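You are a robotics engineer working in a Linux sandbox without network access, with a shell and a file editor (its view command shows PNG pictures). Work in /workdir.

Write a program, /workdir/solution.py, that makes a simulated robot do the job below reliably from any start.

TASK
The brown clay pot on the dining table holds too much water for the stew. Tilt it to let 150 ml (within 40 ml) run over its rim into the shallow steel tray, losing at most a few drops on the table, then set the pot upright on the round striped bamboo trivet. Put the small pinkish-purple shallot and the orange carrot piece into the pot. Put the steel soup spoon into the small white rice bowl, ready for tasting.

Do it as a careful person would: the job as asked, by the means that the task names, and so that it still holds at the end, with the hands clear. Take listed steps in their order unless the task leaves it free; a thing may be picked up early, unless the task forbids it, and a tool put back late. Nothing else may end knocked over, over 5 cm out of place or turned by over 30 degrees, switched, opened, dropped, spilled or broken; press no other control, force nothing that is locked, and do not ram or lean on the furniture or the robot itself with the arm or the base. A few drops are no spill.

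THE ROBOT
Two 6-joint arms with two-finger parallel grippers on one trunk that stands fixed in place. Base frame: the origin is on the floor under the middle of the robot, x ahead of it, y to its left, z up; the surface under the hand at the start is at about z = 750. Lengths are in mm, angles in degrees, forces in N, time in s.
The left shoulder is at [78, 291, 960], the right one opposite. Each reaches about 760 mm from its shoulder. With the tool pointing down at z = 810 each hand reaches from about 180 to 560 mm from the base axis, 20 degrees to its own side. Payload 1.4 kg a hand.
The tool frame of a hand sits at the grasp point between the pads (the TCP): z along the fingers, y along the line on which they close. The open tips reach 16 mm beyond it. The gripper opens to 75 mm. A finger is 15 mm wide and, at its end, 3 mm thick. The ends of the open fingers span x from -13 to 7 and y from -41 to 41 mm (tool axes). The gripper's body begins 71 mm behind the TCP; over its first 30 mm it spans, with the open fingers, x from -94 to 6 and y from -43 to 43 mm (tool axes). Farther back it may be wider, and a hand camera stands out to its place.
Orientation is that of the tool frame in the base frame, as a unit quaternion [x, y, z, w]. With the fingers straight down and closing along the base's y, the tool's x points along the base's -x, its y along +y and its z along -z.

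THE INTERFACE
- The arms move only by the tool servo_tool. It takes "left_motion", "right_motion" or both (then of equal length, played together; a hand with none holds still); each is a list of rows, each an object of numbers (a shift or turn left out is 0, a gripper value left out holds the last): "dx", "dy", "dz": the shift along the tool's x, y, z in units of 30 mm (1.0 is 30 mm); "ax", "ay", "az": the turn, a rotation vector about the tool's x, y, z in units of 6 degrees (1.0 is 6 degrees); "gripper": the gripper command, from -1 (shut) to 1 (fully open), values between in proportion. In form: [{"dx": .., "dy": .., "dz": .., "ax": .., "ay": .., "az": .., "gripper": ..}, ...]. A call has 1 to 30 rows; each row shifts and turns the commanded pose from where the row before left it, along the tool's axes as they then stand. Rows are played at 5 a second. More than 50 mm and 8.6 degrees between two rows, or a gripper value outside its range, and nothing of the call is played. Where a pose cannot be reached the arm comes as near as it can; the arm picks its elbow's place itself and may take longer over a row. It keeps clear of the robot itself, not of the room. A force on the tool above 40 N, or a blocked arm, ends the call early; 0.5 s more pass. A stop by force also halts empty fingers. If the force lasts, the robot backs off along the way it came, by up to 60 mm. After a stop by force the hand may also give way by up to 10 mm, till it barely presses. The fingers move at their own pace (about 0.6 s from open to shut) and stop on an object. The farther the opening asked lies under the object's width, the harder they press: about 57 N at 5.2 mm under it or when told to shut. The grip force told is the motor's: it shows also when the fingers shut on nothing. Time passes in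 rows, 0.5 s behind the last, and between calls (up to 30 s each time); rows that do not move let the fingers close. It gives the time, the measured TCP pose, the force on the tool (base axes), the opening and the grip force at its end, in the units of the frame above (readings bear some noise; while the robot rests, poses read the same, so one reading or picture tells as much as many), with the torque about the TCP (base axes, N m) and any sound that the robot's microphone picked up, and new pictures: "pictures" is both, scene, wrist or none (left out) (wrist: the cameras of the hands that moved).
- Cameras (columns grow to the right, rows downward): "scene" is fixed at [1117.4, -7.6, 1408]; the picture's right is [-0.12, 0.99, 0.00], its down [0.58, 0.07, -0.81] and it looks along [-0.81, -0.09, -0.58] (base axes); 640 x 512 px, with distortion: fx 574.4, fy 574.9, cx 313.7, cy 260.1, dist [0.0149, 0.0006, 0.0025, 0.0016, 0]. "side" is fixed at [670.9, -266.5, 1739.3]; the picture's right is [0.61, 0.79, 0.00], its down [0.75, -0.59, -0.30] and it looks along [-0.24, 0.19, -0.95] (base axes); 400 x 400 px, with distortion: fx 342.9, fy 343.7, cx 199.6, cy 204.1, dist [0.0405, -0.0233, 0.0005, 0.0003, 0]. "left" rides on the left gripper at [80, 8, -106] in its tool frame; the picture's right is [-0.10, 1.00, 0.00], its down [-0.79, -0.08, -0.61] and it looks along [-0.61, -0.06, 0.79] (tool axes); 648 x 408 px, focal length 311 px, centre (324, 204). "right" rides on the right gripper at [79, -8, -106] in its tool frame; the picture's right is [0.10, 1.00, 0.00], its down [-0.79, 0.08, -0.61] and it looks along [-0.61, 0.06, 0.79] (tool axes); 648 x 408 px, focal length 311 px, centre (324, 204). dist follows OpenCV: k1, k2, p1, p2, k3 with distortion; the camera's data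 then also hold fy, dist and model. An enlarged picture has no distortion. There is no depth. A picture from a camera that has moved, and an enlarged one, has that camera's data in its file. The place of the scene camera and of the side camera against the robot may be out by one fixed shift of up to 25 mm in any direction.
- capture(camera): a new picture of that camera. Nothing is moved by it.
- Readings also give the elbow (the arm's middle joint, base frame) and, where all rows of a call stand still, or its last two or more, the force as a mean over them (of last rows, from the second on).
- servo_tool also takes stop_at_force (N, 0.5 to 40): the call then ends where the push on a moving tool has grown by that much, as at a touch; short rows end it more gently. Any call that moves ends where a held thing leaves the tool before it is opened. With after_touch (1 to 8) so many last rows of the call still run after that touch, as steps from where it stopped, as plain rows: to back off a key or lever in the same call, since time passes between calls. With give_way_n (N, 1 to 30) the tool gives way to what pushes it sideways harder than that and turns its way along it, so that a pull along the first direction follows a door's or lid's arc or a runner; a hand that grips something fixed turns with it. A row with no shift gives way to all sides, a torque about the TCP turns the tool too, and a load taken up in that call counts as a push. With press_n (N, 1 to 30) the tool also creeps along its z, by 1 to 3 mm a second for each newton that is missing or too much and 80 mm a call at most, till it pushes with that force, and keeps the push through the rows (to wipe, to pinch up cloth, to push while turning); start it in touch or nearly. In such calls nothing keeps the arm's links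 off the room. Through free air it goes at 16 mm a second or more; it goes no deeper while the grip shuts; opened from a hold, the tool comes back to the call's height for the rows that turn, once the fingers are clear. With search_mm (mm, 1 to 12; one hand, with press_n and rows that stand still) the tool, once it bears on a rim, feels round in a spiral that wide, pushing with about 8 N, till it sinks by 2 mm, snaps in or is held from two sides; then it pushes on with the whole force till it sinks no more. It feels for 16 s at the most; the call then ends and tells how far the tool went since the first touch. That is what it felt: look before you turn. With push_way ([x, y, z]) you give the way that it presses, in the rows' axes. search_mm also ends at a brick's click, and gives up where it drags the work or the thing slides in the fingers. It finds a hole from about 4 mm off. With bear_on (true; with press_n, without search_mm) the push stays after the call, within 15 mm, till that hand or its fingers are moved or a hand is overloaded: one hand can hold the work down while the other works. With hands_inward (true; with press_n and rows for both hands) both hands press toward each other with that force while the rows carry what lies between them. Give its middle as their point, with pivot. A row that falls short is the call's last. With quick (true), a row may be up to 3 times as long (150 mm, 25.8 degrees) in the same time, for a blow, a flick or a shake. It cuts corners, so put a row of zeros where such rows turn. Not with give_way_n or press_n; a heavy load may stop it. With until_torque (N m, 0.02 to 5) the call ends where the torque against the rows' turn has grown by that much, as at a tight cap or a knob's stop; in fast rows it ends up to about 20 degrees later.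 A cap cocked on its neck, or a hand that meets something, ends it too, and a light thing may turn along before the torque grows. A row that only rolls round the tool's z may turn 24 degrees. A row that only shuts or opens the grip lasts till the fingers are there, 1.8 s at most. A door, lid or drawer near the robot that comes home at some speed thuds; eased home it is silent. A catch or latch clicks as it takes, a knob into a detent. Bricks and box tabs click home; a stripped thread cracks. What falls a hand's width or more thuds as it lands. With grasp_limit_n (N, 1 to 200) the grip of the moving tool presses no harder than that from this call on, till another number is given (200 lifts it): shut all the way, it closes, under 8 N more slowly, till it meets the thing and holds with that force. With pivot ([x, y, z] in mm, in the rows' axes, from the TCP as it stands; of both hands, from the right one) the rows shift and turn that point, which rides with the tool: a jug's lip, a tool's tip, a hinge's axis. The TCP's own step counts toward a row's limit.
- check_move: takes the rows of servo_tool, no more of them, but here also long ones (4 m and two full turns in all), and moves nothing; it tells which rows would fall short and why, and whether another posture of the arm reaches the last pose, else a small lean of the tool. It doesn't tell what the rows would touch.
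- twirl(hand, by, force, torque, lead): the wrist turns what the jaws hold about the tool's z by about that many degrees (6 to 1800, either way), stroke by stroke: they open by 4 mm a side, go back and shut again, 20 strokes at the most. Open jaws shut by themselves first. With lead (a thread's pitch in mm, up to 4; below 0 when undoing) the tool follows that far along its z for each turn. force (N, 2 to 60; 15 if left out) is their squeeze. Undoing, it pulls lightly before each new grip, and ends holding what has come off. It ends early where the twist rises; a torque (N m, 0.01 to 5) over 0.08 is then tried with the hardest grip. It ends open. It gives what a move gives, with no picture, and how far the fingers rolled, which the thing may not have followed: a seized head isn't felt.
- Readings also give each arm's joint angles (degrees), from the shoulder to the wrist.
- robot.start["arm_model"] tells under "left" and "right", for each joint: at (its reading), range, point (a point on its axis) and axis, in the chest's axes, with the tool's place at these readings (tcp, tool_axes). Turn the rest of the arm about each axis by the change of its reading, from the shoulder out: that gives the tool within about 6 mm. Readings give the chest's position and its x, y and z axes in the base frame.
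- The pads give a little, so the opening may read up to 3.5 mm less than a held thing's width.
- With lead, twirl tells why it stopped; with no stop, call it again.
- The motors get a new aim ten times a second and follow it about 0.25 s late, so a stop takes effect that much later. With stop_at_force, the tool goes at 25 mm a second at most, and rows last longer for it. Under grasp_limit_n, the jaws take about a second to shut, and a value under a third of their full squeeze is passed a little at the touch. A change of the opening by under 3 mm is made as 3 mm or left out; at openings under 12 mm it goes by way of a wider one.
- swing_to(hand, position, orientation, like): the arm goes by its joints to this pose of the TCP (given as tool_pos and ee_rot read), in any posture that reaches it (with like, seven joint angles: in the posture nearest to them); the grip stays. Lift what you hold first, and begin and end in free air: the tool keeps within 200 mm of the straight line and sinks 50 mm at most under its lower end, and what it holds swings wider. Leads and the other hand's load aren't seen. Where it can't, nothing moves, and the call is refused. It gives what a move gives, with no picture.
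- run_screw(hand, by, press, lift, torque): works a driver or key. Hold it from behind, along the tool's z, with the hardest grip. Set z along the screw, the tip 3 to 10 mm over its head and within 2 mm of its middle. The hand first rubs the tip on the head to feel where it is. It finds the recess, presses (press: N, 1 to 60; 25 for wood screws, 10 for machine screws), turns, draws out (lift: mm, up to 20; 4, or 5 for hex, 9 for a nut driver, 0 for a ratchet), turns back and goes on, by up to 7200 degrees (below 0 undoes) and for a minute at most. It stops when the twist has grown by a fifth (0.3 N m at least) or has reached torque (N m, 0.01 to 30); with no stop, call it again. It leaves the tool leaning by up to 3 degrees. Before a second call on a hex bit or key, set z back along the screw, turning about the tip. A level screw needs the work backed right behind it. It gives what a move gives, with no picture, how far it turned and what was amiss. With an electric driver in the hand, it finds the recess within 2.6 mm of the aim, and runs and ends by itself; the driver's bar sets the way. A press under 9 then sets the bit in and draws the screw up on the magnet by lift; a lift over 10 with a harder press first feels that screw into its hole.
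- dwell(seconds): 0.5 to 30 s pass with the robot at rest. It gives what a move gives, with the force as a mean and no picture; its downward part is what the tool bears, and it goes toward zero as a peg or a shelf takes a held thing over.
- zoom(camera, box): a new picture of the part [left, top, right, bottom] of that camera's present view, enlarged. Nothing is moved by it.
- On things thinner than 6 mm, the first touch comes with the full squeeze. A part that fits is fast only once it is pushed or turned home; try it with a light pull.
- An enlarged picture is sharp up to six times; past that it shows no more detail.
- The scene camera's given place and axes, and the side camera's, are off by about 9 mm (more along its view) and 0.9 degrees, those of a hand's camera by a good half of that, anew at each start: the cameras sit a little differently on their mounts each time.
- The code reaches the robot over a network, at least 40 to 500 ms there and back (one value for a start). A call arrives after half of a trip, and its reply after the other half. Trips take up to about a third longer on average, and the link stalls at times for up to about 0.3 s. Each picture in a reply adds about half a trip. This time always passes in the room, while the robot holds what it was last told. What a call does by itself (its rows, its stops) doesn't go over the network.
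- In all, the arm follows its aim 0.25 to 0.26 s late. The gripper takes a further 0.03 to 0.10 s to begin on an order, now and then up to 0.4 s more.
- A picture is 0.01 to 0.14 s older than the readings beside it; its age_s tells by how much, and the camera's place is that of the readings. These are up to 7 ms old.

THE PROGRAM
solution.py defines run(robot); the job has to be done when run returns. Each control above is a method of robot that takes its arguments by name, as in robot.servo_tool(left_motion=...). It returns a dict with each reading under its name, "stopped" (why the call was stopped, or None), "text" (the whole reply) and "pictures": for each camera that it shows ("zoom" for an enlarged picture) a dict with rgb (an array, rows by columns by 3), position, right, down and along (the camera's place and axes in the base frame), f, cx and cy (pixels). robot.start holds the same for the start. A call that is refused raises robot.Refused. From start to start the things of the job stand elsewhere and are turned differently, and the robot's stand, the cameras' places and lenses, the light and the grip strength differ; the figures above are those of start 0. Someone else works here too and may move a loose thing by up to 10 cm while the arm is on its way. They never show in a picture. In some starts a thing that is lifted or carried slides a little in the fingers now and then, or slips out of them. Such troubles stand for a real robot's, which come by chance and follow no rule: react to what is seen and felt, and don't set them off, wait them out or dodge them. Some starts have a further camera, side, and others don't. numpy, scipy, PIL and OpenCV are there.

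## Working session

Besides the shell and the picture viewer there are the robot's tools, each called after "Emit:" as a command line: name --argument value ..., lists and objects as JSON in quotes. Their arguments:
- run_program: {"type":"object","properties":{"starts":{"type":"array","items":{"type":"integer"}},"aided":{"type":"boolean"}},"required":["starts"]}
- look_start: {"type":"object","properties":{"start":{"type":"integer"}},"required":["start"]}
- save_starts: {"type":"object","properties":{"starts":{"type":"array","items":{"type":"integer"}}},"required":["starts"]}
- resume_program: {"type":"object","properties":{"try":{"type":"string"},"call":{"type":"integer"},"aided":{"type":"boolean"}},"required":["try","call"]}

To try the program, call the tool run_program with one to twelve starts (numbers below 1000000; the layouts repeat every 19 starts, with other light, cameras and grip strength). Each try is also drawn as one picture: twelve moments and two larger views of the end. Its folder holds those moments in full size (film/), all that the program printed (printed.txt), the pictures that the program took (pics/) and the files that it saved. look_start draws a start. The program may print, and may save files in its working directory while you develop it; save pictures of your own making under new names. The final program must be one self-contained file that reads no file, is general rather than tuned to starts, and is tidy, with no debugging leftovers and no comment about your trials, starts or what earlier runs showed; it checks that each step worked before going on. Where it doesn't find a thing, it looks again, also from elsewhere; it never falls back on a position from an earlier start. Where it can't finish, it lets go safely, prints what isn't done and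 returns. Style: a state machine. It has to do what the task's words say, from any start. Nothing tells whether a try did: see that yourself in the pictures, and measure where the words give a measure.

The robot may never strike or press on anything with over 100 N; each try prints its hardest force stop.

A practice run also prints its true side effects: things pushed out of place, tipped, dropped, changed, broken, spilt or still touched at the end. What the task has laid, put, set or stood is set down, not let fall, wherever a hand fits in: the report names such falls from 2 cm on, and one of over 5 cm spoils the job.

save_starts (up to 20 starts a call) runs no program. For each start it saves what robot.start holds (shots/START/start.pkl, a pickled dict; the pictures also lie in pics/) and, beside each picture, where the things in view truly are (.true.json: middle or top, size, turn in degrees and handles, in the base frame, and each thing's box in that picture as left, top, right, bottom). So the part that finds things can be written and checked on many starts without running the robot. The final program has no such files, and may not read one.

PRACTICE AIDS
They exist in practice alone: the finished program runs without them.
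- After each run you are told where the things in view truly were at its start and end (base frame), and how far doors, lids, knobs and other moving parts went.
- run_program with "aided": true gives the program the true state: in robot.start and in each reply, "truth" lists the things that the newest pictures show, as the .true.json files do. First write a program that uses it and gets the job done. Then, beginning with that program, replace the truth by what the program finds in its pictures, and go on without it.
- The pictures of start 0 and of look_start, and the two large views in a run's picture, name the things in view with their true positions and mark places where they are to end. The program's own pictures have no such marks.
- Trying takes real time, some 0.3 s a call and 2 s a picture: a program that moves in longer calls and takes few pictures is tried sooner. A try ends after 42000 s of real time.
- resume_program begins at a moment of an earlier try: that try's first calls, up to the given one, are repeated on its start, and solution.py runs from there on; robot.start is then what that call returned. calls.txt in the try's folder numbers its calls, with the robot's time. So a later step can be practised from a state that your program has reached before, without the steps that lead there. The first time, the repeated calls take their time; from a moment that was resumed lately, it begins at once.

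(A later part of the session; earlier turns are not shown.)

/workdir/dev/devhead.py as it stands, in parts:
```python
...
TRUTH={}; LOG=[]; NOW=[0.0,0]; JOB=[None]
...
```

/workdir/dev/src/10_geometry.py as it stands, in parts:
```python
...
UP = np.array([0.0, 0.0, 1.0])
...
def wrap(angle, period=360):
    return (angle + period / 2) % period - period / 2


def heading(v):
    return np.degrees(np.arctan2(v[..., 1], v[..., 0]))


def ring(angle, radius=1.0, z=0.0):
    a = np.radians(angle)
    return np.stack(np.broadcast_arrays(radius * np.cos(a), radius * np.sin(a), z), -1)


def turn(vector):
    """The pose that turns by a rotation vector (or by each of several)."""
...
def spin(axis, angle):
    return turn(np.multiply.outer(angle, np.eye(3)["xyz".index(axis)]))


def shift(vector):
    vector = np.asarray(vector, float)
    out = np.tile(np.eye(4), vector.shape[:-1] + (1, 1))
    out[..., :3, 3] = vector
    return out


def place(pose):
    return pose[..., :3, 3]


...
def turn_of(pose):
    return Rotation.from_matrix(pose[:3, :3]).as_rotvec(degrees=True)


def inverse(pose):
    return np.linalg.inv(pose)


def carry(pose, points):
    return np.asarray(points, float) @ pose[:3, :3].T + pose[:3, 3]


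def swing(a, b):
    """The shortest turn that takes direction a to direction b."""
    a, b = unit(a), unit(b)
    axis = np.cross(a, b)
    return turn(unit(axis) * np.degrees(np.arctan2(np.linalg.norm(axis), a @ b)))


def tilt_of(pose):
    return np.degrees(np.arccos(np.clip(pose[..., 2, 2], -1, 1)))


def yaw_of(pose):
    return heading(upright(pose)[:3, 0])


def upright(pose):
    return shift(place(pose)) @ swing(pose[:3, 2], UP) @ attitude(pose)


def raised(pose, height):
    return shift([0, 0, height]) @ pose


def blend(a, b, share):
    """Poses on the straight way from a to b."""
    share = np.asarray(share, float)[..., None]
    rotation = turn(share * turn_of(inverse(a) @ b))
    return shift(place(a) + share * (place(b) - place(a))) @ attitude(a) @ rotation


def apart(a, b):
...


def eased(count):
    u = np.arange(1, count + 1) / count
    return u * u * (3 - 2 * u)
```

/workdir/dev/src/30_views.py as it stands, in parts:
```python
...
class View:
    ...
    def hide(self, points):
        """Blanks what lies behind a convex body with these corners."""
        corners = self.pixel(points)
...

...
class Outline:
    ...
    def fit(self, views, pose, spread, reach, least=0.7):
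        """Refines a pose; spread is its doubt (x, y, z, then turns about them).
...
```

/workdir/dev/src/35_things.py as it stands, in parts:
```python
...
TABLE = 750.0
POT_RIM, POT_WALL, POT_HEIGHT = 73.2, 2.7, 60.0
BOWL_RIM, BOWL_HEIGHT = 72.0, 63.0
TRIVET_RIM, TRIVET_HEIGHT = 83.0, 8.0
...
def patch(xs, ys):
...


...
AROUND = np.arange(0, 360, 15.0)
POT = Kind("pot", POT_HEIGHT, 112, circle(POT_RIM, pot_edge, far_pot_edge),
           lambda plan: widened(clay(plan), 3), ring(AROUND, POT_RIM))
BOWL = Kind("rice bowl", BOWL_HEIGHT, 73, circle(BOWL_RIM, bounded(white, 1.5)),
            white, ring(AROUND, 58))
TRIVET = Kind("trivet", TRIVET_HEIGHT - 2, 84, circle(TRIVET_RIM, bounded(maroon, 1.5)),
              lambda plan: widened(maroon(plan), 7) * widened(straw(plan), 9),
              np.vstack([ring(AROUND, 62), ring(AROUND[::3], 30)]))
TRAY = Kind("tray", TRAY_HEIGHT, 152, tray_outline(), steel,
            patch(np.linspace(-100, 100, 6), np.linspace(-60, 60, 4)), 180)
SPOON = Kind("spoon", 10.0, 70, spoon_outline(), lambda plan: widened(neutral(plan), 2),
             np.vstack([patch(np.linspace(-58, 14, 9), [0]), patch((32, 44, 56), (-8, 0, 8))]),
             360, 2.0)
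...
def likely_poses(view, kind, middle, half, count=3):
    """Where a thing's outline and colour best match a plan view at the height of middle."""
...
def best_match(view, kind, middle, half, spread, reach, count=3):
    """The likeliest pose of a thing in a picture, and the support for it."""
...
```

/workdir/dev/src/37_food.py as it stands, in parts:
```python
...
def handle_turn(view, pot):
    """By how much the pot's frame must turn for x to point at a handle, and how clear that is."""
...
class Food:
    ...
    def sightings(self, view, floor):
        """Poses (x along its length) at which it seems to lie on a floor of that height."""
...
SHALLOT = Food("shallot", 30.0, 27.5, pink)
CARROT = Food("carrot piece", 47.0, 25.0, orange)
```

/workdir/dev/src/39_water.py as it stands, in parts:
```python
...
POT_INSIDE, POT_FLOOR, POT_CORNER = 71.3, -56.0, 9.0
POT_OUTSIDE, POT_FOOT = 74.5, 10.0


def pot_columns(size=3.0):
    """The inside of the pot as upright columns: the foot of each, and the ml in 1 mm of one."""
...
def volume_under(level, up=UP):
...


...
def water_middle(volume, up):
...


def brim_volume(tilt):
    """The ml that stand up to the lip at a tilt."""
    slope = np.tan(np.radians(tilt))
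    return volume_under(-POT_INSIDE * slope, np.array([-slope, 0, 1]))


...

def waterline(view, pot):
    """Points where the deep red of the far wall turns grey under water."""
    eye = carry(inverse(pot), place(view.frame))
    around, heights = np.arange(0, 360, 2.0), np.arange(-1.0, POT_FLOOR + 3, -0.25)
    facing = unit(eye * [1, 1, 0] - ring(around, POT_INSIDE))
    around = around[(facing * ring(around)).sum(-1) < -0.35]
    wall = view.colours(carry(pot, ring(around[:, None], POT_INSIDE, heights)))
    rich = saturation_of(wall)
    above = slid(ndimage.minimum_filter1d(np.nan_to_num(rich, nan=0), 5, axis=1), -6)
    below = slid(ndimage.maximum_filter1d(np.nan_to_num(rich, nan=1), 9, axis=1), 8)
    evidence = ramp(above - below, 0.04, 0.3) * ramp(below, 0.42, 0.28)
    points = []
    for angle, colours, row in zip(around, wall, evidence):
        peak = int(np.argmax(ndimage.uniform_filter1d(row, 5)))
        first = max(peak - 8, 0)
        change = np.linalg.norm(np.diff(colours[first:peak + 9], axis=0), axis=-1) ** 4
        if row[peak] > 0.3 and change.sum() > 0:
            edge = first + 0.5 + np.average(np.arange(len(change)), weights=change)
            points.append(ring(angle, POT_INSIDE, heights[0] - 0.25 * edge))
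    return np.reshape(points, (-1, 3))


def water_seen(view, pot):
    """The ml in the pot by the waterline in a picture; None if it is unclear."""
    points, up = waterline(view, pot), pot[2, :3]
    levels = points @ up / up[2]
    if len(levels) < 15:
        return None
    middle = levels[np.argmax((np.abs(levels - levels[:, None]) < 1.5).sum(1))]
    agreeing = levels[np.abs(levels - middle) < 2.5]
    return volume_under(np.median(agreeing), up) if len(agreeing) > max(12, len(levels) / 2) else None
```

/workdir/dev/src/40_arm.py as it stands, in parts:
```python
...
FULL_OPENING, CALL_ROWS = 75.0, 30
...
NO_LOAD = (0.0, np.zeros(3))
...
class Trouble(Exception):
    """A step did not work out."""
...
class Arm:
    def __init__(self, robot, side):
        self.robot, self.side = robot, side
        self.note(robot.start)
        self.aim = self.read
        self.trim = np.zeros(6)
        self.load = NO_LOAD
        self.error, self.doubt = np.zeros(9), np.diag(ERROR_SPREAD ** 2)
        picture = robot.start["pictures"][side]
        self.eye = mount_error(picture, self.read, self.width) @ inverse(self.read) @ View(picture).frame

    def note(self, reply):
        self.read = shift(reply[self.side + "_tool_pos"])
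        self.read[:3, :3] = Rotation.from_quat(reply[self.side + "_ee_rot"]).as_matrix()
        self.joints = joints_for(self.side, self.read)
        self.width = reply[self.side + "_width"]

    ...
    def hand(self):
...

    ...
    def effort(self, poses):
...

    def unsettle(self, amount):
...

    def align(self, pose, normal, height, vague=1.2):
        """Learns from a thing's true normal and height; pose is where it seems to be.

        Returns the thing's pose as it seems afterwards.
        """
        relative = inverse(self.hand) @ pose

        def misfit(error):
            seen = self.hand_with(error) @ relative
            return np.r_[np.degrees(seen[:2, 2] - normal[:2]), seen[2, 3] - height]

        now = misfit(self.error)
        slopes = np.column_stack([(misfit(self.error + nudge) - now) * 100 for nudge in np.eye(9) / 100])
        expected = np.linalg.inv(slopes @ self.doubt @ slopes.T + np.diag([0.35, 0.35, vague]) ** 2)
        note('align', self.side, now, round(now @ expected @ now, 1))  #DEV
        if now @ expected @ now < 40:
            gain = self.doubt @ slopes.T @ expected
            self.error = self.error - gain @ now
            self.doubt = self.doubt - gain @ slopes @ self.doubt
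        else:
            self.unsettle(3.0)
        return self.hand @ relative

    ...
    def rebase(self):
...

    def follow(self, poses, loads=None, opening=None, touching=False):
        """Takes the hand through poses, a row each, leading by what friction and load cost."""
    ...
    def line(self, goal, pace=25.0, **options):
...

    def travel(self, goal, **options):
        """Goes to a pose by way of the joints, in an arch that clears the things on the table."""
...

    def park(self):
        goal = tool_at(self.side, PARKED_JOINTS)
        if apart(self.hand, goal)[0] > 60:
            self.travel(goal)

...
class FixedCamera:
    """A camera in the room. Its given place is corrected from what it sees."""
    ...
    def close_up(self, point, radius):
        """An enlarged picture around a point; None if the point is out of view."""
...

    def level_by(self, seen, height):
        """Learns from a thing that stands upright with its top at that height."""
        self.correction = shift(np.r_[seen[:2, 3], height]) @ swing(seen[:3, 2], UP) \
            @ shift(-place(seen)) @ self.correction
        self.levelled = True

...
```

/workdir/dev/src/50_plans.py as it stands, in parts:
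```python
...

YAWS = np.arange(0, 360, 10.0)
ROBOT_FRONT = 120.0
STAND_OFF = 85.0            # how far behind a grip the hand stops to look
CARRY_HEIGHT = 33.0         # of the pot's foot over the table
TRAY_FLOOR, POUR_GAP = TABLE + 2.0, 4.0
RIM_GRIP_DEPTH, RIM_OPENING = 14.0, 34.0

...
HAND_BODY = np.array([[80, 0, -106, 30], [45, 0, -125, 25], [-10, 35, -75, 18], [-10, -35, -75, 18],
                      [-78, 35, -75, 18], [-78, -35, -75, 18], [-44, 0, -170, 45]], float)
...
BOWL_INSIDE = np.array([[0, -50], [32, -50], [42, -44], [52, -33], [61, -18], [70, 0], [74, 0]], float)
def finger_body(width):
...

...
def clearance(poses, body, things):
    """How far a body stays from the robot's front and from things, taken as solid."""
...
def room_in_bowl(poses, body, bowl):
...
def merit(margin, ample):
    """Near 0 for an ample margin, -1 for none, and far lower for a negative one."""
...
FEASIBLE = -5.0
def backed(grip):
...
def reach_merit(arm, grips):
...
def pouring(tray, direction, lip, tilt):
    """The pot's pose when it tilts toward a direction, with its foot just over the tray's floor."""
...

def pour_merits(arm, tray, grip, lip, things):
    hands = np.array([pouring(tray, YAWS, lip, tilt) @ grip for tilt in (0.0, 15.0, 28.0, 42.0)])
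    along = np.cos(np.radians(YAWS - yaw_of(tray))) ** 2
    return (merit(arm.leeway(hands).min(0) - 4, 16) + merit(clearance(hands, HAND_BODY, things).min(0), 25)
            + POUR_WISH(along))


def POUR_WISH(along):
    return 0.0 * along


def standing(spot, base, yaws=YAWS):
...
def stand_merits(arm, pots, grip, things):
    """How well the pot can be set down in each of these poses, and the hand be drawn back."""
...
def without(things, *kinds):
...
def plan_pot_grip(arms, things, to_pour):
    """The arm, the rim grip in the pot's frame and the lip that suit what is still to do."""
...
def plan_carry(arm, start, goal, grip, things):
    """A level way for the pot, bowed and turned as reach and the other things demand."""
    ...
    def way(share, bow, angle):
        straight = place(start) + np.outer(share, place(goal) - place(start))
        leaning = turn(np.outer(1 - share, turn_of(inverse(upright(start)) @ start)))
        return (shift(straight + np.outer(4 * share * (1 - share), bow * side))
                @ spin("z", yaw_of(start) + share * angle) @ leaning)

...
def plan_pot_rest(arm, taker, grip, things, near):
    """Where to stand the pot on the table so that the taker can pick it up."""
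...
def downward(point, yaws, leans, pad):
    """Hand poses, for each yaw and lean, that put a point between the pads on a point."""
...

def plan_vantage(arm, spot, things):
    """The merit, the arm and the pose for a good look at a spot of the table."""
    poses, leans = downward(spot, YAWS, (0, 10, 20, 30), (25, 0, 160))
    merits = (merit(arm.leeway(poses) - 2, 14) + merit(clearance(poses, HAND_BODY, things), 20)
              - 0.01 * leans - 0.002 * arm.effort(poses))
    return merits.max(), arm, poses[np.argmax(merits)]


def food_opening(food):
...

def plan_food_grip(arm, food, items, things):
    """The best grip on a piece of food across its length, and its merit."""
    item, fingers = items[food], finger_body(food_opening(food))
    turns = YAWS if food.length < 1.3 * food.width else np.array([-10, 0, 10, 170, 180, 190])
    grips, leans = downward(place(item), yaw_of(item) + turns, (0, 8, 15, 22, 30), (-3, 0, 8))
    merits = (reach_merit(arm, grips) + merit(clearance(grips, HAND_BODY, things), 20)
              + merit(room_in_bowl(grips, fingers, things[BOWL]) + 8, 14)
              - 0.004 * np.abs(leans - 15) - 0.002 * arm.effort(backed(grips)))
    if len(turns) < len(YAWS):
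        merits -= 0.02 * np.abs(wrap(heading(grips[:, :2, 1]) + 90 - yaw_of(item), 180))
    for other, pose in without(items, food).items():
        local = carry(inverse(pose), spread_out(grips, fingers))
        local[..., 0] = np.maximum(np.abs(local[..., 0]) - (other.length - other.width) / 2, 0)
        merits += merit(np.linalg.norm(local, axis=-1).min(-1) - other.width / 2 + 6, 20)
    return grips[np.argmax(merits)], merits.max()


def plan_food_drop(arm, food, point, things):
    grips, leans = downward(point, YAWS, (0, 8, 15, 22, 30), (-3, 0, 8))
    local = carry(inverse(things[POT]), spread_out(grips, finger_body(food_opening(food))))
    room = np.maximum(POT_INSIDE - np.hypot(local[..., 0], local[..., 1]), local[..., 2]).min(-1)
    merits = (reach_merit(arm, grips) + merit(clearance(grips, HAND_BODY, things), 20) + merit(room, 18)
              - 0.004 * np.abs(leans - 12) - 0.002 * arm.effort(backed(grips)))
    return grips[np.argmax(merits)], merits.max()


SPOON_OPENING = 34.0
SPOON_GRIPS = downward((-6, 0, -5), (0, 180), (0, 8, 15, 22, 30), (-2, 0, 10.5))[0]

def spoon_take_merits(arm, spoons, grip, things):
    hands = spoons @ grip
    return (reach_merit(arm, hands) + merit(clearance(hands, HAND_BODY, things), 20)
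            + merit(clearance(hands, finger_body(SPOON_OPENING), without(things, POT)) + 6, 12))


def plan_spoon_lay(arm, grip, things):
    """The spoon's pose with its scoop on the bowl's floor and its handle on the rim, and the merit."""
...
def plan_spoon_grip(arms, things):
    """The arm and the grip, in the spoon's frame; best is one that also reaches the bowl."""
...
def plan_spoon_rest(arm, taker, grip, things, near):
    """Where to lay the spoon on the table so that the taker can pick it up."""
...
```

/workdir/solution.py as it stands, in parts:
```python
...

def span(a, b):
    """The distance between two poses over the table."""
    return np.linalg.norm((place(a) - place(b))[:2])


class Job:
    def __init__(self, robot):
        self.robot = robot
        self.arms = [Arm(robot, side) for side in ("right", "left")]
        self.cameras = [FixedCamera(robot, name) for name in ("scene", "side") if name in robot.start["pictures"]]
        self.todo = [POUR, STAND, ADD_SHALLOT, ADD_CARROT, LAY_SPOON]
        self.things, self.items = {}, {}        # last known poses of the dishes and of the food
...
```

View /workdir/view/a.png

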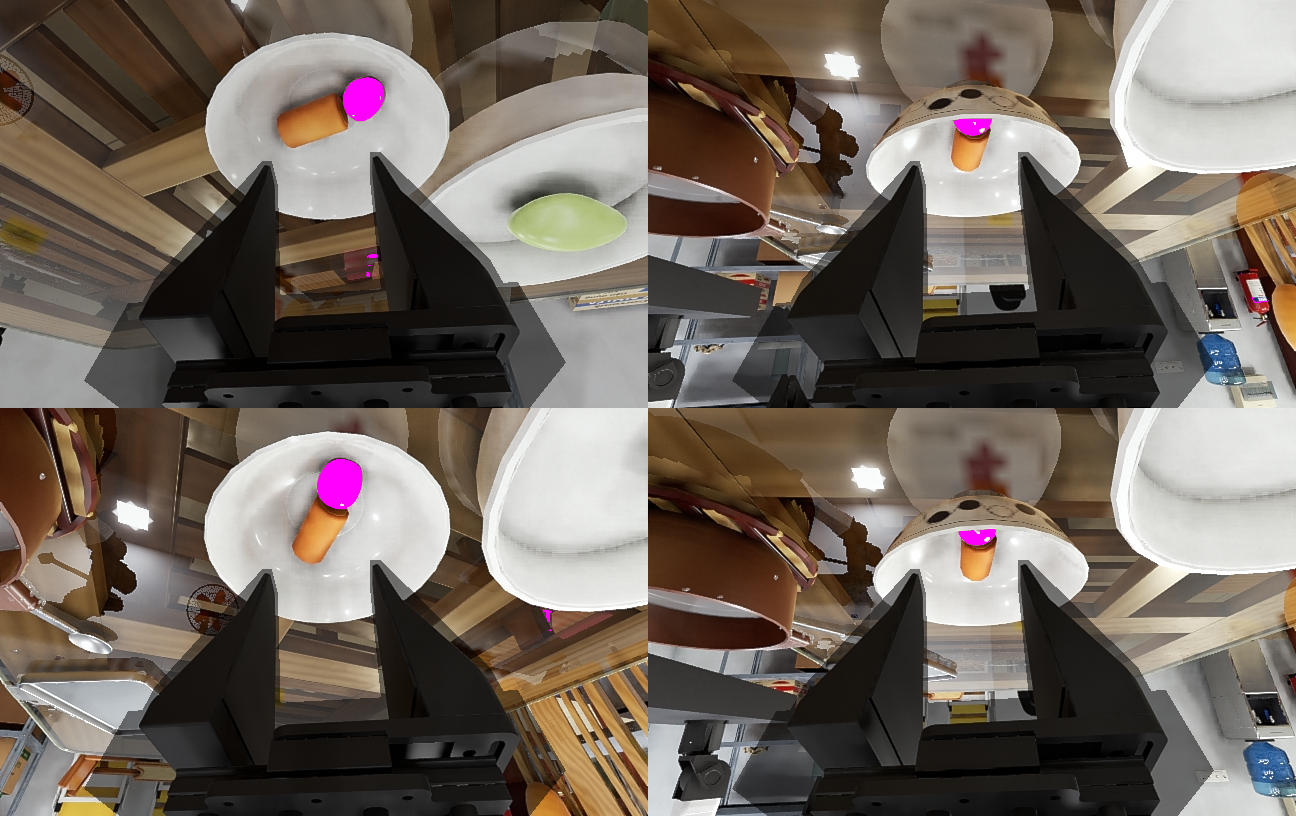

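```bash
cd /workdir/dev; python3 - <<'E'
p='src/39_water.py'; s=open(p).read()
a=s.index("def brim_volume(tilt):"); b=s.index("def waterline(")
s=s[:a]+'''TILTS = np.arange(-5.0, 75.0)
BRIMS = np.array([volume_under(-POT_INSIDE * slope, np.array([-slope, 0, 1])) for slope in np.tan(np.radians(TILTS))])


def brim_tilt(volume):
    """The tilt at which that many ml stand up to the lip."""
    return np.interp(-volume, -BRIMS, TILTS)


def volumes_left(volume, tilts):
    """The ml that remain after each row of tilts. The lip is a weir that widens as the water rises."""
    left = []
    for tilt in tilts:
        for _ in range(4):
            volume -= WEIR_FLOW * max(tilt - brim_tilt(volume), 0) ** 2 * ROW_TIME / 4
        left.append(volume)
    return np.array(left)


def pour_tilts(start, volume, keep):
    """Rows of tilts for one pour that leaves keep ml. It is brisk, since a slow dribble sprays."""
    def tilts(peak):
        return np.r_[start + (peak - start) * eased(10), np.full(3, peak), peak + (start - peak) * eased(8)]

    return tilts(optimize.brentq(lambda peak: volumes_left(volume, tilts(peak))[-1] - keep, start, 70, xtol=0.02))


'''+s[b:]
s=s.replace("POT_OUTSIDE, POT_FOOT = 74.5, 10.0\n","POT_OUTSIDE, POT_FOOT = 74.5, 10.0\nROW_TIME = 0.2\nWEIR_FLOW = 2.3             # ml a second at one degree beyond the brim\n")
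s=s.replace('''def water_seen(view, pot):
    """The ml in the pot by the waterline in a picture; None if it is unclear."""
    points, up = waterline(view, pot), pot[2, :3]
    levels = points @ up / up[2]
''','''def water_seen(view, pot, up=UP):
    """The ml in the pot by the waterline in a picture; None if it is unclear."""
    levels = waterline(view, pot) @ up / up[2]
''')
open(p,'w').write(s)

p='src/40_arm.py'; s=open(p).read()
a=s.index("    def level_by(self")
s=s[:a]+'''    def move(self, change):
        self.correction = change @ self.correction

    def level_by(self, seen, known):
        """Learns from a thing that stands upright at a known place."""
        self.move(shift(known) @ swing(seen[:3, 2], UP) @ shift(-place(seen)))
        self.levelled = True
'''
s=s.replace('''    def align(self, pose, normal, height, vague=1.2):
        """Learns from a thing's true normal and height; pose is where it seems to be.
''','''    def align(self, pose, normal, height, vague=1.2):
        """Learns from a thing's true normal and its height (to vague mm); pose is where it seems to be.
''')
s=s.replace("def note(self, reply)","def take_in(self, reply)").replace("self.note(","self.take_in(")
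open(p,'w').write(s)

p='src/50_plans.py'; s=open(p).read()
s=s.replace("RIM_GRIP_DEPTH, RIM_OPENING = 14.0, 34.0","RIM_GRIP_DEPTH, RIM_OPENING = 17.0, 34.0")
s=s.replace('''            + POUR_WISH(along))


def POUR_WISH(along):
    return 0.0 * along
''','''            - 0.8 * along)
''')
s=s.replace('''def pour_merits(arm, tray, grip, lip, things):
''','''def pour_merits(arm, tray, grip, lip, things):
    """How well each direction suits. Spray flies sideways, so the tray's length should lie across it."""
''')
s=s.replace('''        straight = place(start) + np.outer(share, place(goal) - place(start))
''','''        rise = np.minimum(4 * share, 1) if goal[2, 3] > start[2, 3] else share
        straight = place(start) + np.c_[share, share, rise] * (place(goal) - place(start))
''')
s=s.replace('''    merits = (reach_merit(arm, grips) + merit(clearance(grips, HAND_BODY, things), 20)
              + merit(room_in_bowl(grips, fingers, things[BOWL]) + 8, 14)
''','''    merits = (reach_merit(arm, grips) + merit(clearance(grips, HAND_BODY, things), 20)
              + merit(room_in_bowl(grips, fingers, things[BOWL]) + 8, 14)
              + merit(clearance(grips, fingers, without(things, BOWL)) + 8, 14)
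''')
s=s.replace('''    return (reach_merit(arm, hands) + merit(clearance(hands, HAND_BODY, things), 20)
            + merit(clearance(hands, finger_body(SPOON_OPENING), without(things, POT)) + 6, 12))''','''    return (reach_merit(arm, hands) + merit(clearance(hands, HAND_BODY, things), 20)
            + merit(clearance(hands, finger_body(SPOON_OPENING), without(things, POT)) + 6, 12)
            - 0.006 * abs(tilt_of(grip) - 168))''')
s=s.replace('''def plan_food_grip(arm, food, items, things):''','''FOOD_PAD = (-3, 0, 9)       # where the middle of a piece of food lies between the pads


def plan_food_grip(arm, food, items, things):''').replace("(0, 8, 15, 22, 30), (-3, 0, 8))","LEANS, FOOD_PAD)").replace("(0, 8, 15, 22, 30), (-2, 0, 10.5))","LEANS, (-2, 0, 10.5))")
s=s.replace("YAWS = np.arange(0, 360, 10.0)\n","YAWS, LEANS = np.arange(0, 360, 10.0), (0, 8, 15, 22, 30)\n")
s=s.replace('''def plan_vantage(arm, spot, things):
    """The merit, the arm and the pose for a good look at a spot of the table."""
    poses, leans = downward(spot, YAWS, (0, 10, 20, 30), (25, 0, 160))''','''def plan_vantage(arm, spot, distance, things):
    """The merit, the arm and the pose for a steep look at a spot."""
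    poses, leans = downward(spot, YAWS, LEANS, (25, 0, distance))''')
s=s.replace('''def plan_food_drop(arm, food, point, things):
    grips, leans = downward(point, YAWS, LEANS, FOOD_PAD)''','''def plan_food_drop(arm, food, items, things):
    """The grip's pose just over the pot's floor, away from the food that lies there, and its merit."""
    pot = things[POT]
    away = sum((place(pot) - place(pose) for pose in without(items, food).values() if span(pose, pot) < POT_RIM),
               0.01 * (place(things[BOWL]) - place(pot)))
    point = place(pot) + ring(heading(away), 22.0, POT_FLOOR + food.width / 2 + 8)
    grips, leans = downward(point, YAWS, LEANS, FOOD_PAD)''')
open(p,'w').write(s)

p='src/10_geometry.py'; s=open(p).read()
s=s.replace('''def eased(count):''','''def span(a, b):
    """The distance between two poses over the table."""
    return np.linalg.norm((place(a) - place(b))[:2])


def slide(a, b):
    """The level shift that takes pose a to pose b."""
    return shift((place(b) - place(a)) * [1, 1, 0])


def eased(count):''')
open(p,'w').write(s)
E
cat > src/60_job.py <<'E'
# ----------------------------------------------------------------------------
# The job, as a state machine. Each state returns the next one.
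# ----------------------------------------------------------------------------

WANTED_ML, LEAST_ML = 150.0, 120.0
POT_WEIGHT, WATER_WEIGHT = 4.6, 0.00981     # N, and N a ml
FOOD_GRIP, SPOON_GRIP, FULL_GRIP = 12.0, 30.0, 200.0
WIDTHS = {POT: (1.3, 14), SPOON: (4, 17), SHALLOT: (15, 38), CARROT: (15, 33)}      # of a good grip
TABLE_MIDDLE, TABLE_HALF = np.array([420.0, 0.0, TABLE]), (270, 470)
ATTEMPTS = 7

POUR = "pour 150 ml into the tray"
STAND = "stand the pot on the trivet"
ADD_SHALLOT = "put the shallot into the pot"
ADD_CARROT = "put the carrot piece into the pot"
LAY_SPOON = "put the spoon into the rice bowl"
FOODS = {ADD_SHALLOT: SHALLOT, ADD_CARROT: CARROT}


def losses(before, after):
    """By how many ml the water has sunk, for each camera that saw it both times."""
    return [before[name] - after[name] for name in before if before[name] and after.get(name)]


class Job:
    def __init__(self, robot):
        self.robot = robot
        self.arms = [Arm(robot, side) for side in ("right", "left")]
        self.cameras = [FixedCamera(robot, name) for name in ("scene", "side") if name in robot.start["pictures"]]
        self.todo = [POUR, STAND, ADD_SHALLOT, ADD_CARROT, LAY_SPOON]
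        self.things, self.items = {}, {}        # last known poses of the dishes and of the food
        self.arm = self.arms[0]                 # the arm at work
        self.held, self.hold = None, None       # what it holds, and its pose in the tool frame
        self.full, self.poured = None, 0.0      # ml in the pot at first, and ml let out
        self.first_marks, self.marks = {}, {}   # ml that each camera saw: at first, and before a pour
        self.meant = 0.0                        # ml that the last pour should have let out
        self.lip = self.direction = None        # of the pour: in the pot's frame and in the room
        self.cleared = TABLE_MIDDLE             # the place from which the pot was taken

    def run(self):
        state, failures = self.survey, Counter()
        while state is not None:
            note('STATE', state.__name__)  #DEV
            try:
                state = state()
            except (Trouble, self.robot.Refused) as trouble:
                print(f"Trouble: {trouble}.")
                note('TROUBLE', trouble)  #DEV
                step = tuple(self.todo[:1])
                failures[step] += 1
                if failures[step] < ATTEMPTS:
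                    state = self.recover
                else:
                    state = {ATTEMPTS: self.give_up, ATTEMPTS + 1: self.put_down_here}.get(failures[step])
        print("Not done: " + "; ".join(self.todo) + "." if self.todo else "The job is done.")

    def next_step(self):
        if not self.todo:
            return self.review
        if not {POT, TRAY, TRIVET, BOWL} <= {*self.things, self.held}:
            return self.survey
        take, bring = {POUR: (self.take_pot, self.carry_to_tray),
                       STAND: (self.take_pot, self.stand_pot),
                       ADD_SHALLOT: (self.spot_food, self.drop_food),
                       ADD_CARROT: (self.spot_food, self.drop_food),
                       LAY_SPOON: (self.take_spoon, self.lay_spoon)}[self.todo[0]]
        return take if self.held is None else bring

    def finish_step(self):
        self.todo.pop(0)
        return self.next_step()

    # Handling ----------------------------------------------------------------

    def other_arm(self):
        return next(arm for arm in self.arms if arm is not self.arm)

    def use(self, arm):
        self.arm = arm
        self.other_arm().park()

    def hover(self, goal_at, look, **options):
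        """Stops short of a goal and looks, until the goal stays put; returns the goal and the last view."""
        goal = goal_at()
        for _ in range(4):
            self.arm.travel(backed(goal), **options)
            view = look()
            aimed, goal = goal, goal_at()
            if view is not None and np.all(np.less(apart(aimed, goal), (22, 15))):
                return goal, view
        raise Trouble("the hand's camera does not show the thing where it should be")

    def descend(self, goal):
        self.arm.line(goal @ shift([0, 0, -22]))
        self.arm.line(goal, pace=7.0, touching=True)

    def close_on(self, thing, force, *stages):
        self.arm.grip(*stages, 0, force=force)
        note('closed', self.arm.width)  #DEV
        if not WIDTHS[thing][0] < self.arm.width < WIDTHS[thing][1]:
            raise Trouble(f"the fingers have missed the {thing.name}")
        self.held = thing

    def check_grip(self):
        if self.arm.width < WIDTHS[self.held][0]:
            name, self.held, self.arm.load = self.held.name, None, NO_LOAD
            raise Trouble(f"the {name} has slipped out of the fingers")

    def let_go(self, opening):
        self.arm.grip(opening)
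        self.held, self.arm.load = None, NO_LOAD
        self.arm.unsettle(3.0)
        self.arm.line(backed(self.arm.hand))

    # Looking -----------------------------------------------------------------

    def top_of(self, kind, pose):
        """The height of a thing's top, by what it stands on."""
        for base, lift in ((TRIVET, TRIVET_HEIGHT), (TRAY, TRAY_FLOOR - TABLE)):
            if kind is POT and base in self.things and span(pose, self.things[base]) < 70:
                return TABLE + lift + kind.height
        return TABLE + kind.height

    def flat(self, kind, pose):
        return raised(upright(pose), self.top_of(kind, pose) - pose[2, 3])

    def blank_pot(self, view):
        pot = self.arm.hand @ self.hold if self.held is POT else self.things.get(POT)
        if pot is not None:
            view.hide(carry(pot, np.vstack([ring(AROUND, POT_OUTSIDE + 3, z) for z in (2, -POT_HEIGHT)])))
        return view

    def seen_by(self, camera, kind):
        """Where a fixed camera shows a thing, and the enlarged view of it; None if it does not."""
        height, tilt = (4.0, 0.5) if camera.levelled else (15.0, 1.5)
        spread = [10, 10, height, tilt, tilt, 4 if kind.period else 0]
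        clear = self.blank_pot if self.held is POT else lambda view: view
        for rough, score in likely_poses(clear(camera.view()), kind, TABLE_MIDDLE + UP * kind.height, TABLE_HALF):
            zoom = camera.close_up(place(rough), kind.radius + 25) if score > 0.3 else None
            if zoom is not None:
                pose, support = kind.outline.fit([clear(zoom)], rough, spread, 12, least=0.55)
                note('zoomed', camera.name, kind.name, place(pose), yaw_of(pose), score, support)  #DEV
                if support > (0.62 if kind is TRIVET else 0.74):
                    return pose @ spin("z", handle_turn(zoom, pose)[0] if kind is POT else 0.0), zoom
        return None

    def glance(self, kind):
        """Renews a thing's place from the fixed cameras; tells whether one showed it."""
        for camera in self.cameras:
            found = self.seen_by(camera, kind)
            if found:
                self.things[kind] = self.flat(kind, found[0])
                return True
        return False

    def make_way(self):
        self.other_arm().park()
        if self.held is None:
            self.arm.park()

    def visit(self, spot, distance=160.0):
        """Takes a hand to where it looks down on a spot; tells whether one can."""
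        arms = self.arms if self.held is None else [self.arm]
        worth, arm, pose = max((plan_vantage(arm, spot, distance, self.things) for arm in arms),
                               key=lambda plan: plan[0])
        if worth < FEASIBLE or self.held is POT:
            return False
        self.use(arm)
        arm.travel(pose, opening=FULL_OPENING if self.held is None else None)
        return True

    def vantages(self, near):
        """Visits spots all over the table, those near a point first."""
        spots = patch((300, 430, 560), (-300, -100, 100, 300)) + UP * TABLE
        return filter(self.visit, sorted(spots, key=lambda spot: np.linalg.norm((spot - near)[:2])))

    def find(self, kind):
        """Finds a thing; the hands make way or go searching if need be."""
        if self.glance(kind):
            return
        self.make_way()
        if self.glance(kind):
            return
        for spot in self.vantages(place(self.things[kind]) if kind in self.things else TABLE_MIDDLE):
            if self.look_at(kind, shift(spot), 170):
                return
        raise Trouble(f"the {kind.name} is not to be seen")

    def look_at(self, kind, near, half=120):
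        """Renews a thing's place from the hand's camera; returns the view if it showed it."""
        view, middle = self.arm.view(), np.r_[near[:2, 3], self.top_of(kind, near)]
        spread = [12, 12, 3, 0.3, 0.3, 4] if kind is SPOON else [15, 15, 15, 4, 4, 4 if kind.period else 0]
        pose, support, score = best_match(view, kind, middle, (half, half), spread, 16)
        note('look', kind.name, pose if pose is None else place(pose), support, score)  #DEV
        if support < 0.62 or score < 0.2:
            return None
        if kind is POT:
            turned, clearness = handle_turn(view, pose)
            as_before = yaw_of(self.things[POT]) - yaw_of(pose) if POT in self.things else turned
            pose = pose @ spin("z", as_before if clearness < 0.3 or abs(wrap(turned - as_before, 180)) < 15 else turned)
        if kind is not SPOON:
            pose = self.arm.align(pose, UP, self.top_of(kind, pose))
        self.things[kind] = self.flat(kind, pose)
        view.frame = self.things[kind] @ inverse(pose) @ self.arm.hand @ self.arm.eye
        return view

    def sight(self, kind):
        """The hand's view of a thing. If it does not show it, the thing is found anew."""
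        view = self.look_at(kind, self.things[kind])
        if view is None:
            arm = self.arm
            self.find(kind)
            self.use(arm)
        return view

    def confirm(self, kind):
        """Renews the place of a thing that the pot partly hides; tells whether it was seen."""
        known = self.things[kind]
        zooms = (camera.close_up(place(known), kind.radius + 40) for camera in self.cameras if camera.levelled)
        for view in filter(None, zooms):
            pose, support = kind.outline.fit([self.blank_pot(view)], known,
                                             [8, 8, 1, 0.3, 0.3, 2 if kind.period else 0], 14, least=0.3)
            note('confirm', kind.name, place(pose) - place(known), support)  #DEV
            if support > 0.5:
                self.things[kind] = self.flat(kind, pose)
                return True
        return self.glance(kind)

    def pot_from_room(self, pot, spread, reach):
        """The first good fit of the pot's rim by a fixed camera: its name, its view and the pose."""
        for camera in self.cameras:
            zoom = camera.close_up(place(pot), POT.radius + reach) if camera.levelled else None
            if zoom is not None:
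                seen, support = POT.outline.fit([zoom], pot, spread, reach)
                note('room', camera.name, place(seen) - place(pot), tilt_of(seen), support)  #DEV
                if support > 0.5:
                    return camera.name, zoom, seen
        return None

    def survey(self):
        self.make_way()
        known = None
        for camera in self.cameras:
            found = None if camera.levelled else self.seen_by(camera, POT)
            if found:
                pot, zoom = found
                self.first_marks.setdefault(camera.name, water_seen(zoom, pot))
                known = place(self.flat(POT, pot)) if known is None else known
                camera.level_by(pot, known)
        for kind in (TRAY, TRIVET, BOWL, POT):
            if kind is not self.held:
                self.find(kind)
        self.glance(SPOON)
        return self.next_step()

    # The pot -----------------------------------------------------------------

    def take_pot(self):
        self.find(POT)
        planned = self.things[POT]
        arm, grip, self.lip = plan_pot_grip(self.arms, self.things, POUR in self.todo)
        self.use(arm)
        _, view = self.hover(lambda: self.things[POT] @ grip, lambda: self.sight(POT), opening=RIM_OPENING)
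        pot = self.things[POT]
        if span(pot, planned) > 45 or abs(wrap(yaw_of(pot) - yaw_of(planned))) > 12:
            raise Trouble("the pot is not where it was")
        found = self.pot_from_room(pot, [20, 20, 1.5, 0.3, 0.3, 0], 35)
        self.tie(found[2] if found else planned, pot)
        if self.full is None:
            self.first_marks["hand"] = water_seen(view, pot)
            self.full = self.first_marks.get("scene") or self.first_marks["hand"]
            note('water', self.first_marks)  #DEV
        if self.full is None:
            raise Trouble("the water's level is not to be seen")

        arm.line(pot @ grip, pace=15.0)
        pot, support = POT.outline.fit([arm.view()], pot, [5, 5, 4, 1.5, 1.5, 0], 12)
        note('at rim', place(pot) - place(self.things[POT]), support)  #DEV
        if support < 0.3:
            raise Trouble("the pot is not between the fingers")
        if apart(arm.hand, pot @ grip)[0] > 7:
            arm.line(upright(pot) @ grip, pace=5.0)
        self.hold = inverse(arm.hand) @ pot
        self.close_on(POT, FULL_GRIP, 26, 18)
        self.cleared = place(self.things.pop(POT))
        return self.lift_pot

    def tie(self, seen, known):
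        """From now on the fixed cameras agree with the hand on where things are."""
        offset = slide(seen, known)
        for camera in self.cameras:
            camera.move(offset)
        self.things.update({kind: offset @ pose for kind, pose in without(self.things, POT).items()})

    def pot_load(self, pot, water):
        weight = POT_WEIGHT + WATER_WEIGHT * water
        middle = POT_WEIGHT * -0.62 * POT_HEIGHT * UP + WATER_WEIGHT * water * water_middle(water, pot[2, :3])
        return weight, carry(self.hold, middle / weight)

    def move_pot(self, pots, borne=1.0, waters=None, touching=False):
        """Takes the held pot through poses; borne is the share of its weight that the hand bears."""
        waters = np.full(len(pots), self.full - self.poured) if waters is None else waters
        loads = [(share * weight, point) for share, (weight, point)
                 in zip(np.broadcast_to(borne, len(pots)), map(self.pot_load, pots, waters))]
        self.arm.follow(pots @ inverse(self.hold), loads, touching=touching)
        self.check_grip()

    def watch_pot(self):
        """Measures how the pot sits in the fingers and in the room; returns the ml that each camera sees."""
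        arm, marks = self.arm, {}
        view = arm.view()
        pot, support = POT.outline.fit([view], arm.hand @ self.hold, [6, 6, 6, 4, 4, 4], 14)
        note('hold', place(inverse(arm.hand) @ pot), turn_of(inverse(arm.hand @ self.hold) @ pot), support, arm.width)  #DEV
        if support > 0.25:
            self.hold = inverse(arm.hand) @ pot
        found = self.pot_from_room(arm.hand @ self.hold, [5, 5, 4, 2, 2, 2], 14)
        if found:
            name, zoom, seen = found
            arm.align(arm.hand @ self.hold, seen[:3, 2], seen[2, 3], vague=8.0)
            marks[name] = water_seen(zoom, seen, seen[2, :3])
        view.frame, pot = arm.hand @ arm.eye, arm.hand @ self.hold
        marks["hand"] = water_seen(view, pot, pot[2, :3])
        note('watch', carry(pot, [0, 0, -30]), tilt_of(pot), {k: v and round(v) for k, v in marks.items()}, TRUTH.get('clay pot', {}).get('centre'))  #DEV
        return marks

    def lift_pot(self):
        """Takes up the weight, leaning a little against the way the pot will droop, and levels it."""
        start, grip = self.arm.hand @ self.hold, place(inverse(self.hold))
        self.arm.unsettle(6.0)
        goal = raised(upright(start), 20) @ shift(grip) @ turn(-2.5 * np.cross(UP, ring(self.lip))) @ shift(-grip)
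        self.move_pot(blend(start, goal, np.r_[np.zeros(3), eased(8)]), np.r_[eased(7), np.ones(4)], touching=True)
        self.watch_pot()
        pot = self.arm.hand @ self.hold
        self.move_pot(blend(pot, raised(upright(pot), TABLE + CARRY_HEIGHT + POT_HEIGHT + 6 - pot[2, 3]), eased(6)))
        return self.next_step()

    def carry_pot(self, goal):
        self.move_pot(plan_carry(self.arm, self.arm.hand @ self.hold, goal, inverse(self.hold), self.things))
        self.marks = self.watch_pot()

    def carry_over(self, kind, goal_at):
        """Carries the pot to a goal over a thing that is seen to be there; returns the goal, or None."""
        self.glance(kind)
        start, looked_twice = upright(self.arm.hand @ self.hold), False
        for _ in range(4):
            expected, goal = self.things[kind], goal_at()
            if goal is None:
                return None
            self.carry_pot(goal)
            if self.confirm(kind) or looked_twice:
                if span(expected, self.things[kind]) < 18:
                    return slide(expected, self.things[kind]) @ goal
            else:
                self.carry_pot(start)
                self.find(kind)
                looked_twice = True
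        raise Trouble(f"the {kind.name} does not stay in its place")

    def carry_to_tray(self):
        def goal_at():
            tray, grip = self.things[TRAY], inverse(self.hold)
            merits = (pour_merits(self.arm, tray, grip, self.lip, without(self.things, TRAY))
                      - 0.002 * self.arm.effort(pouring(tray, YAWS, self.lip, 0.0) @ grip))
            self.direction = YAWS[np.argmax(merits)]
            note('direction', self.direction, wrap(self.direction - yaw_of(tray), 180), merits.max())  #DEV
            return pouring(tray, self.direction, self.lip, 0.0) if merits.max() > FEASIBLE else None

        return self.pass_pot if self.carry_over(TRAY, goal_at) is None else self.pour

    def tilt_now(self):
        return np.degrees(np.arcsin((self.arm.hand @ self.hold)[:3, 2] @ ring(self.direction)))

    def tilt_through(self, tilts):
        """Tilts the pot over the tray, mending in the first rows what its pose is off."""
        tray, pot = self.things[TRAY], self.arm.hand @ self.hold
        start = pouring(tray, self.direction, self.lip, self.tilt_now())
        mend = inverse(start) @ blend(pot, start, np.r_[eased(6), np.ones(len(tilts) - 6)])
        waters = volumes_left(self.full - self.poured, tilts)
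        self.poured = self.full - waters[-1]
        self.move_pot(pouring(tray, self.direction, self.lip, tilts) @ mend, waters=waters, touching=True)

    def tilt_to(self, tilt):
        now = self.tilt_now()
        self.tilt_through(now + (tilt - now) * eased(max(8, int(abs(tilt - now) / 1.4))))

    def pour(self):
        water, tray = self.full - self.poured, self.things[TRAY]
        self.meant = WANTED_ML - self.poured
        for margin in (7.0, 3.5):
            self.tilt_to(brim_tilt(water) - margin)
            self.watch_pot()
        self.confirm(TRAY)
        if span(tray, self.things[TRAY]) > 15:
            raise Trouble("the tray has been moved")
        tilts = pour_tilts(self.tilt_now(), water, water - self.meant)
        note('tilts', tilts[0], tilts.max())  #DEV
        self.tilt_through(tilts)
        self.robot.dwell(seconds=2.5)
        self.watch_pot()  #DEV
        self.tilt_to(0.0)
        return self.check_pour

    def check_pour(self):
        self.robot.dwell(seconds=1.0)
        before, self.marks = self.marks, self.watch_pot()
        self.poured += np.median([self.meant, *losses(before, self.marks)]) - self.meant
        note('losses', losses(before, self.marks), self.poured)  #DEV
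        return self.pour if self.poured < LEAST_ML else self.finish_step()

    def set_pot_down(self, goal):
        start = self.arm.hand @ self.hold
        self.move_pot(blend(start, raised(goal, -3), np.r_[eased(11), np.ones(4)]),
                      np.r_[np.ones(9), 1 - eased(6)], touching=True)
        self.things[POT] = goal
        self.let_go(RIM_OPENING)

    def stand_pot(self):
        def goal_at():
            pots, grip = standing(place(self.things[TRIVET]), TABLE + TRIVET_HEIGHT), inverse(self.hold)
            merits = (stand_merits(self.arm, pots, grip, without(self.things, TRIVET))
                      - 0.001 * self.arm.effort(pots @ grip))
            note('stand', merits.max())  #DEV
            return raised(pots[np.argmax(merits)], CARRY_HEIGHT - TRIVET_HEIGHT) if merits.max() > FEASIBLE else None

        self.glance(BOWL)
        goal = self.carry_over(TRIVET, goal_at)
        if goal is None:
            return self.pass_pot
        self.set_pot_down(raised(goal, TRIVET_HEIGHT - CARRY_HEIGHT))
        return self.check_pot

    def rest_pot(self, taker):
        self.glance(SPOON)
        goal = plan_pot_rest(self.arm, taker, inverse(self.hold), self.things, self.cleared)
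        self.carry_pot(raised(goal, CARRY_HEIGHT))
        self.set_pot_down(goal)

    def pass_pot(self):
        """Stands the pot on the table, to be taken again with a grip or a hand that reaches."""
        self.rest_pot(self.other_arm() if self.todo[0] == STAND else self.arm)
        self.passes += 1
        if self.passes > 1:
            raise Trouble("the pot had to be set down again")
        return self.next_step()

    def check_pot(self):
        view = self.sight(POT)
        pot = self.things[POT]
        self.confirm(TRIVET)
        note('off centre', span(pot, self.things[TRIVET]))  #DEV
        if span(pot, self.things[TRIVET]) > 22:
            raise Trouble("the pot does not stand on the middle of the trivet")
        marks = {"hand": view and water_seen(view, pot)}
        found = self.pot_from_room(pot, [8, 8, 1.5, 0.3, 0.3, 0], 16)
        if found:
            marks[found[0]] = water_seen(*found[1:])
        seen = losses(self.first_marks, marks)
        note('water after', marks, seen)  #DEV
        if seen and max(seen) < LEAST_ML - 4 and self.todo[1:2] == [ADD_SHALLOT]:
            self.poured = np.mean(seen)
            self.todo.insert(0, POUR)
            raise Trouble(f"only {self.poured:.0f} ml have been poured")
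        print(f"About {np.mean(seen or [self.poured]):.0f} ml have been poured.")
        return self.finish_step()

    # The food ----------------------------------------------------------------

    def note_food(self, view):
        """Renews the places of the pieces of food that a view shows whole in the bowl."""
        bowl, eye = self.things[BOWL], place(view.frame)
        for food in FOODS.values():
            for pose in food.sightings(view, bowl[2, 3] + BOWL_INSIDE[0, 1])[::-1]:
                share = (bowl[2, 3] - pose[2, 3]) / (eye[2] - pose[2, 3])
                over_rim = shift(place(pose) + share * (eye - place(pose)))
                if span(pose, bowl) < BOWL_RIM - 12 and span(over_rim, bowl) < BOWL_RIM - 0.6 * food.width:
                    self.items[food] = pose
        note('foods', {f.name: place(p) for f, p in self.items.items()})  #DEV

    def in_pot(self, food, view):
        """Tells whether a view shows a piece of food in the pot, and notes its place."""
        pot = self.things[POT]
        poses = [pose for pose in food.sightings(view, pot[2, 3] + POT_FLOOR) if span(pose, pot) < POT_INSIDE]
        note('in pot', [place(p) - place(pot) for p in poses])  #DEV
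        if poses:
            self.items[food] = poses[0]
        return bool(poses)

    def on_table(self, food, view, near, within):
        """Tells whether a view shows a piece of food on the table near a place, and notes where."""
        poses = [pose for pose in food.sightings(view, TABLE) if span(pose, near) < within
                 and all(span(pose, self.things[kind]) > 55 for kind in (POT, BOWL))]
        if poses:
            self.items[food] = min(poses, key=lambda pose: span(pose, near))
        return bool(poses)

    def look_into(self, kind):
        """A steep view from the hand into the bowl or the pot."""
        for _ in range(3):
            aimed = self.things[kind]
            if not self.visit(place(aimed) - 40 * UP, 115.0):
                break
            view = self.sight(kind)
            if view is not None and span(aimed, self.things[kind]) < 30:
                return view
        raise Trouble(f"no hand can look into the {kind.name}")

    def spot_food(self):
        food = FOODS[self.todo[0]]
        self.glance(BOWL)
        view = self.look_into(BOWL)
        self.items = {other: pose for other, pose in without(self.items, food).items()
                      if span(pose, self.things[POT]) < POT_RIM}
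        self.note_food(view)
        return self.pick_food if food in self.items else self.seek_food

    def seek_food(self):
        """Looks for a piece of food that has left the bowl: in the pot, then on the table."""
        food, bowl = FOODS[self.todo[0]], self.things[BOWL]
        if self.in_pot(food, self.look_into(POT)):
            return self.finish_step()
        self.make_way()
        for camera in self.cameras:
            if self.on_table(food, camera.view(), bowl, 450) and self.visit(place(self.items[food]), 130.0):
                if self.on_table(food, self.arm.view(), self.items[food], 60):
                    return self.pick_food
        for spot in self.vantages(place(bowl)):
            if self.on_table(food, self.arm.view(), shift(spot), 170):
                return self.pick_food
        raise Trouble(f"the {food.name} is not to be seen")

    def pick_food(self):
        food = FOODS[self.todo[0]]

        def goal_at():
            goal, worth = plan_food_grip(self.arm, food, self.items, self.things)
            note('food grip', worth, 180 - tilt_of(goal))  #DEV
            if worth < FEASIBLE:
                raise Trouble(f"there is no room to grip the {food.name}")
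            return goal

        def look():
            bowl = self.things[BOWL]
            if span(self.items[food], bowl) > BOWL_RIM - 12:
                view = self.arm.view()
                return view if self.on_table(food, view, self.items[food], 120) else None
            view = self.sight(BOWL)
            if span(bowl, self.things[BOWL]) > 15:
                raise Trouble("the rice bowl has been moved")
            self.items.update({other: slide(bowl, self.things[BOWL]) @ pose for other, pose in self.items.items()
                               if span(pose, bowl) < BOWL_RIM})
            if view is not None:
                self.note_food(view)
            return view

        if plan_food_grip(self.arm, food, self.items, self.things)[1] < FEASIBLE:
            self.use(self.other_arm())
        self.descend(self.hover(goal_at, look, opening=food_opening(food))[0])
        self.close_on(food, FOOD_GRIP)
        self.arm.line(backed(self.arm.hand))
        self.check_grip()
        return self.next_step()

    def drop_food(self):
        food = self.held

        def goal_at():
            self.check_grip()
            goal, worth = plan_food_drop(self.arm, food, self.items, self.things)
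            if worth < FEASIBLE:
                raise Trouble("the pot is out of reach")
            return goal

        self.descend(self.hover(goal_at, lambda: self.sight(POT))[0])
        self.check_grip()
        self.let_go(food_opening(food))
        return self.check_food

    def check_food(self):
        food, view = FOODS[self.todo[0]], self.sight(POT)
        if not (view and self.in_pot(food, view) or self.in_pot(food, self.look_into(POT))):
            note('NOT IN POT')  #DEV
            return self.finish_step()  #DEV
            raise Trouble(f"the {food.name} is not to be seen in the pot")
        return self.finish_step()

    # The spoon ---------------------------------------------------------------

    def take_spoon(self):
        self.find(SPOON)
        planned = self.things[SPOON]
        arm, grip = plan_spoon_grip(self.arms, self.things)
        self.use(arm)

        def goal_at():
            if np.any(np.greater(apart(self.things[SPOON], planned), (50, 20))):
                raise Trouble("the spoon is not where it was")
            return self.things[SPOON] @ grip

        self.descend(self.hover(goal_at, lambda: self.sight(SPOON), opening=SPOON_OPENING)[0])
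        self.hold = inverse(grip)
        self.close_on(SPOON, SPOON_GRIP)
        del self.things[SPOON]
        arm.line(raised(arm.hand, STAND_OFF))
        self.check_grip()
        return self.next_step()

    def lay_spoon(self):
        grip = inverse(self.hold)
        if plan_spoon_lay(self.arm, grip, self.things)[1] < FEASIBLE:
            return self.pass_spoon

        def goal_at():
            self.check_grip()
            spoon, worth = plan_spoon_lay(self.arm, grip, self.things)
            if worth < FEASIBLE:
                raise Trouble("the rice bowl is out of reach")
            return spoon @ grip

        self.descend(self.hover(goal_at, lambda: self.sight(BOWL))[0])
        self.check_grip()
        self.let_go(SPOON_OPENING)
        return self.check_spoon

    def rest_spoon(self, taker):
        grip = inverse(self.hold)
        spoon = plan_spoon_rest(self.arm, taker, grip, self.things, self.cleared)
        self.arm.travel(backed(spoon @ grip))
        self.descend(spoon @ grip)
        self.things[SPOON] = spoon
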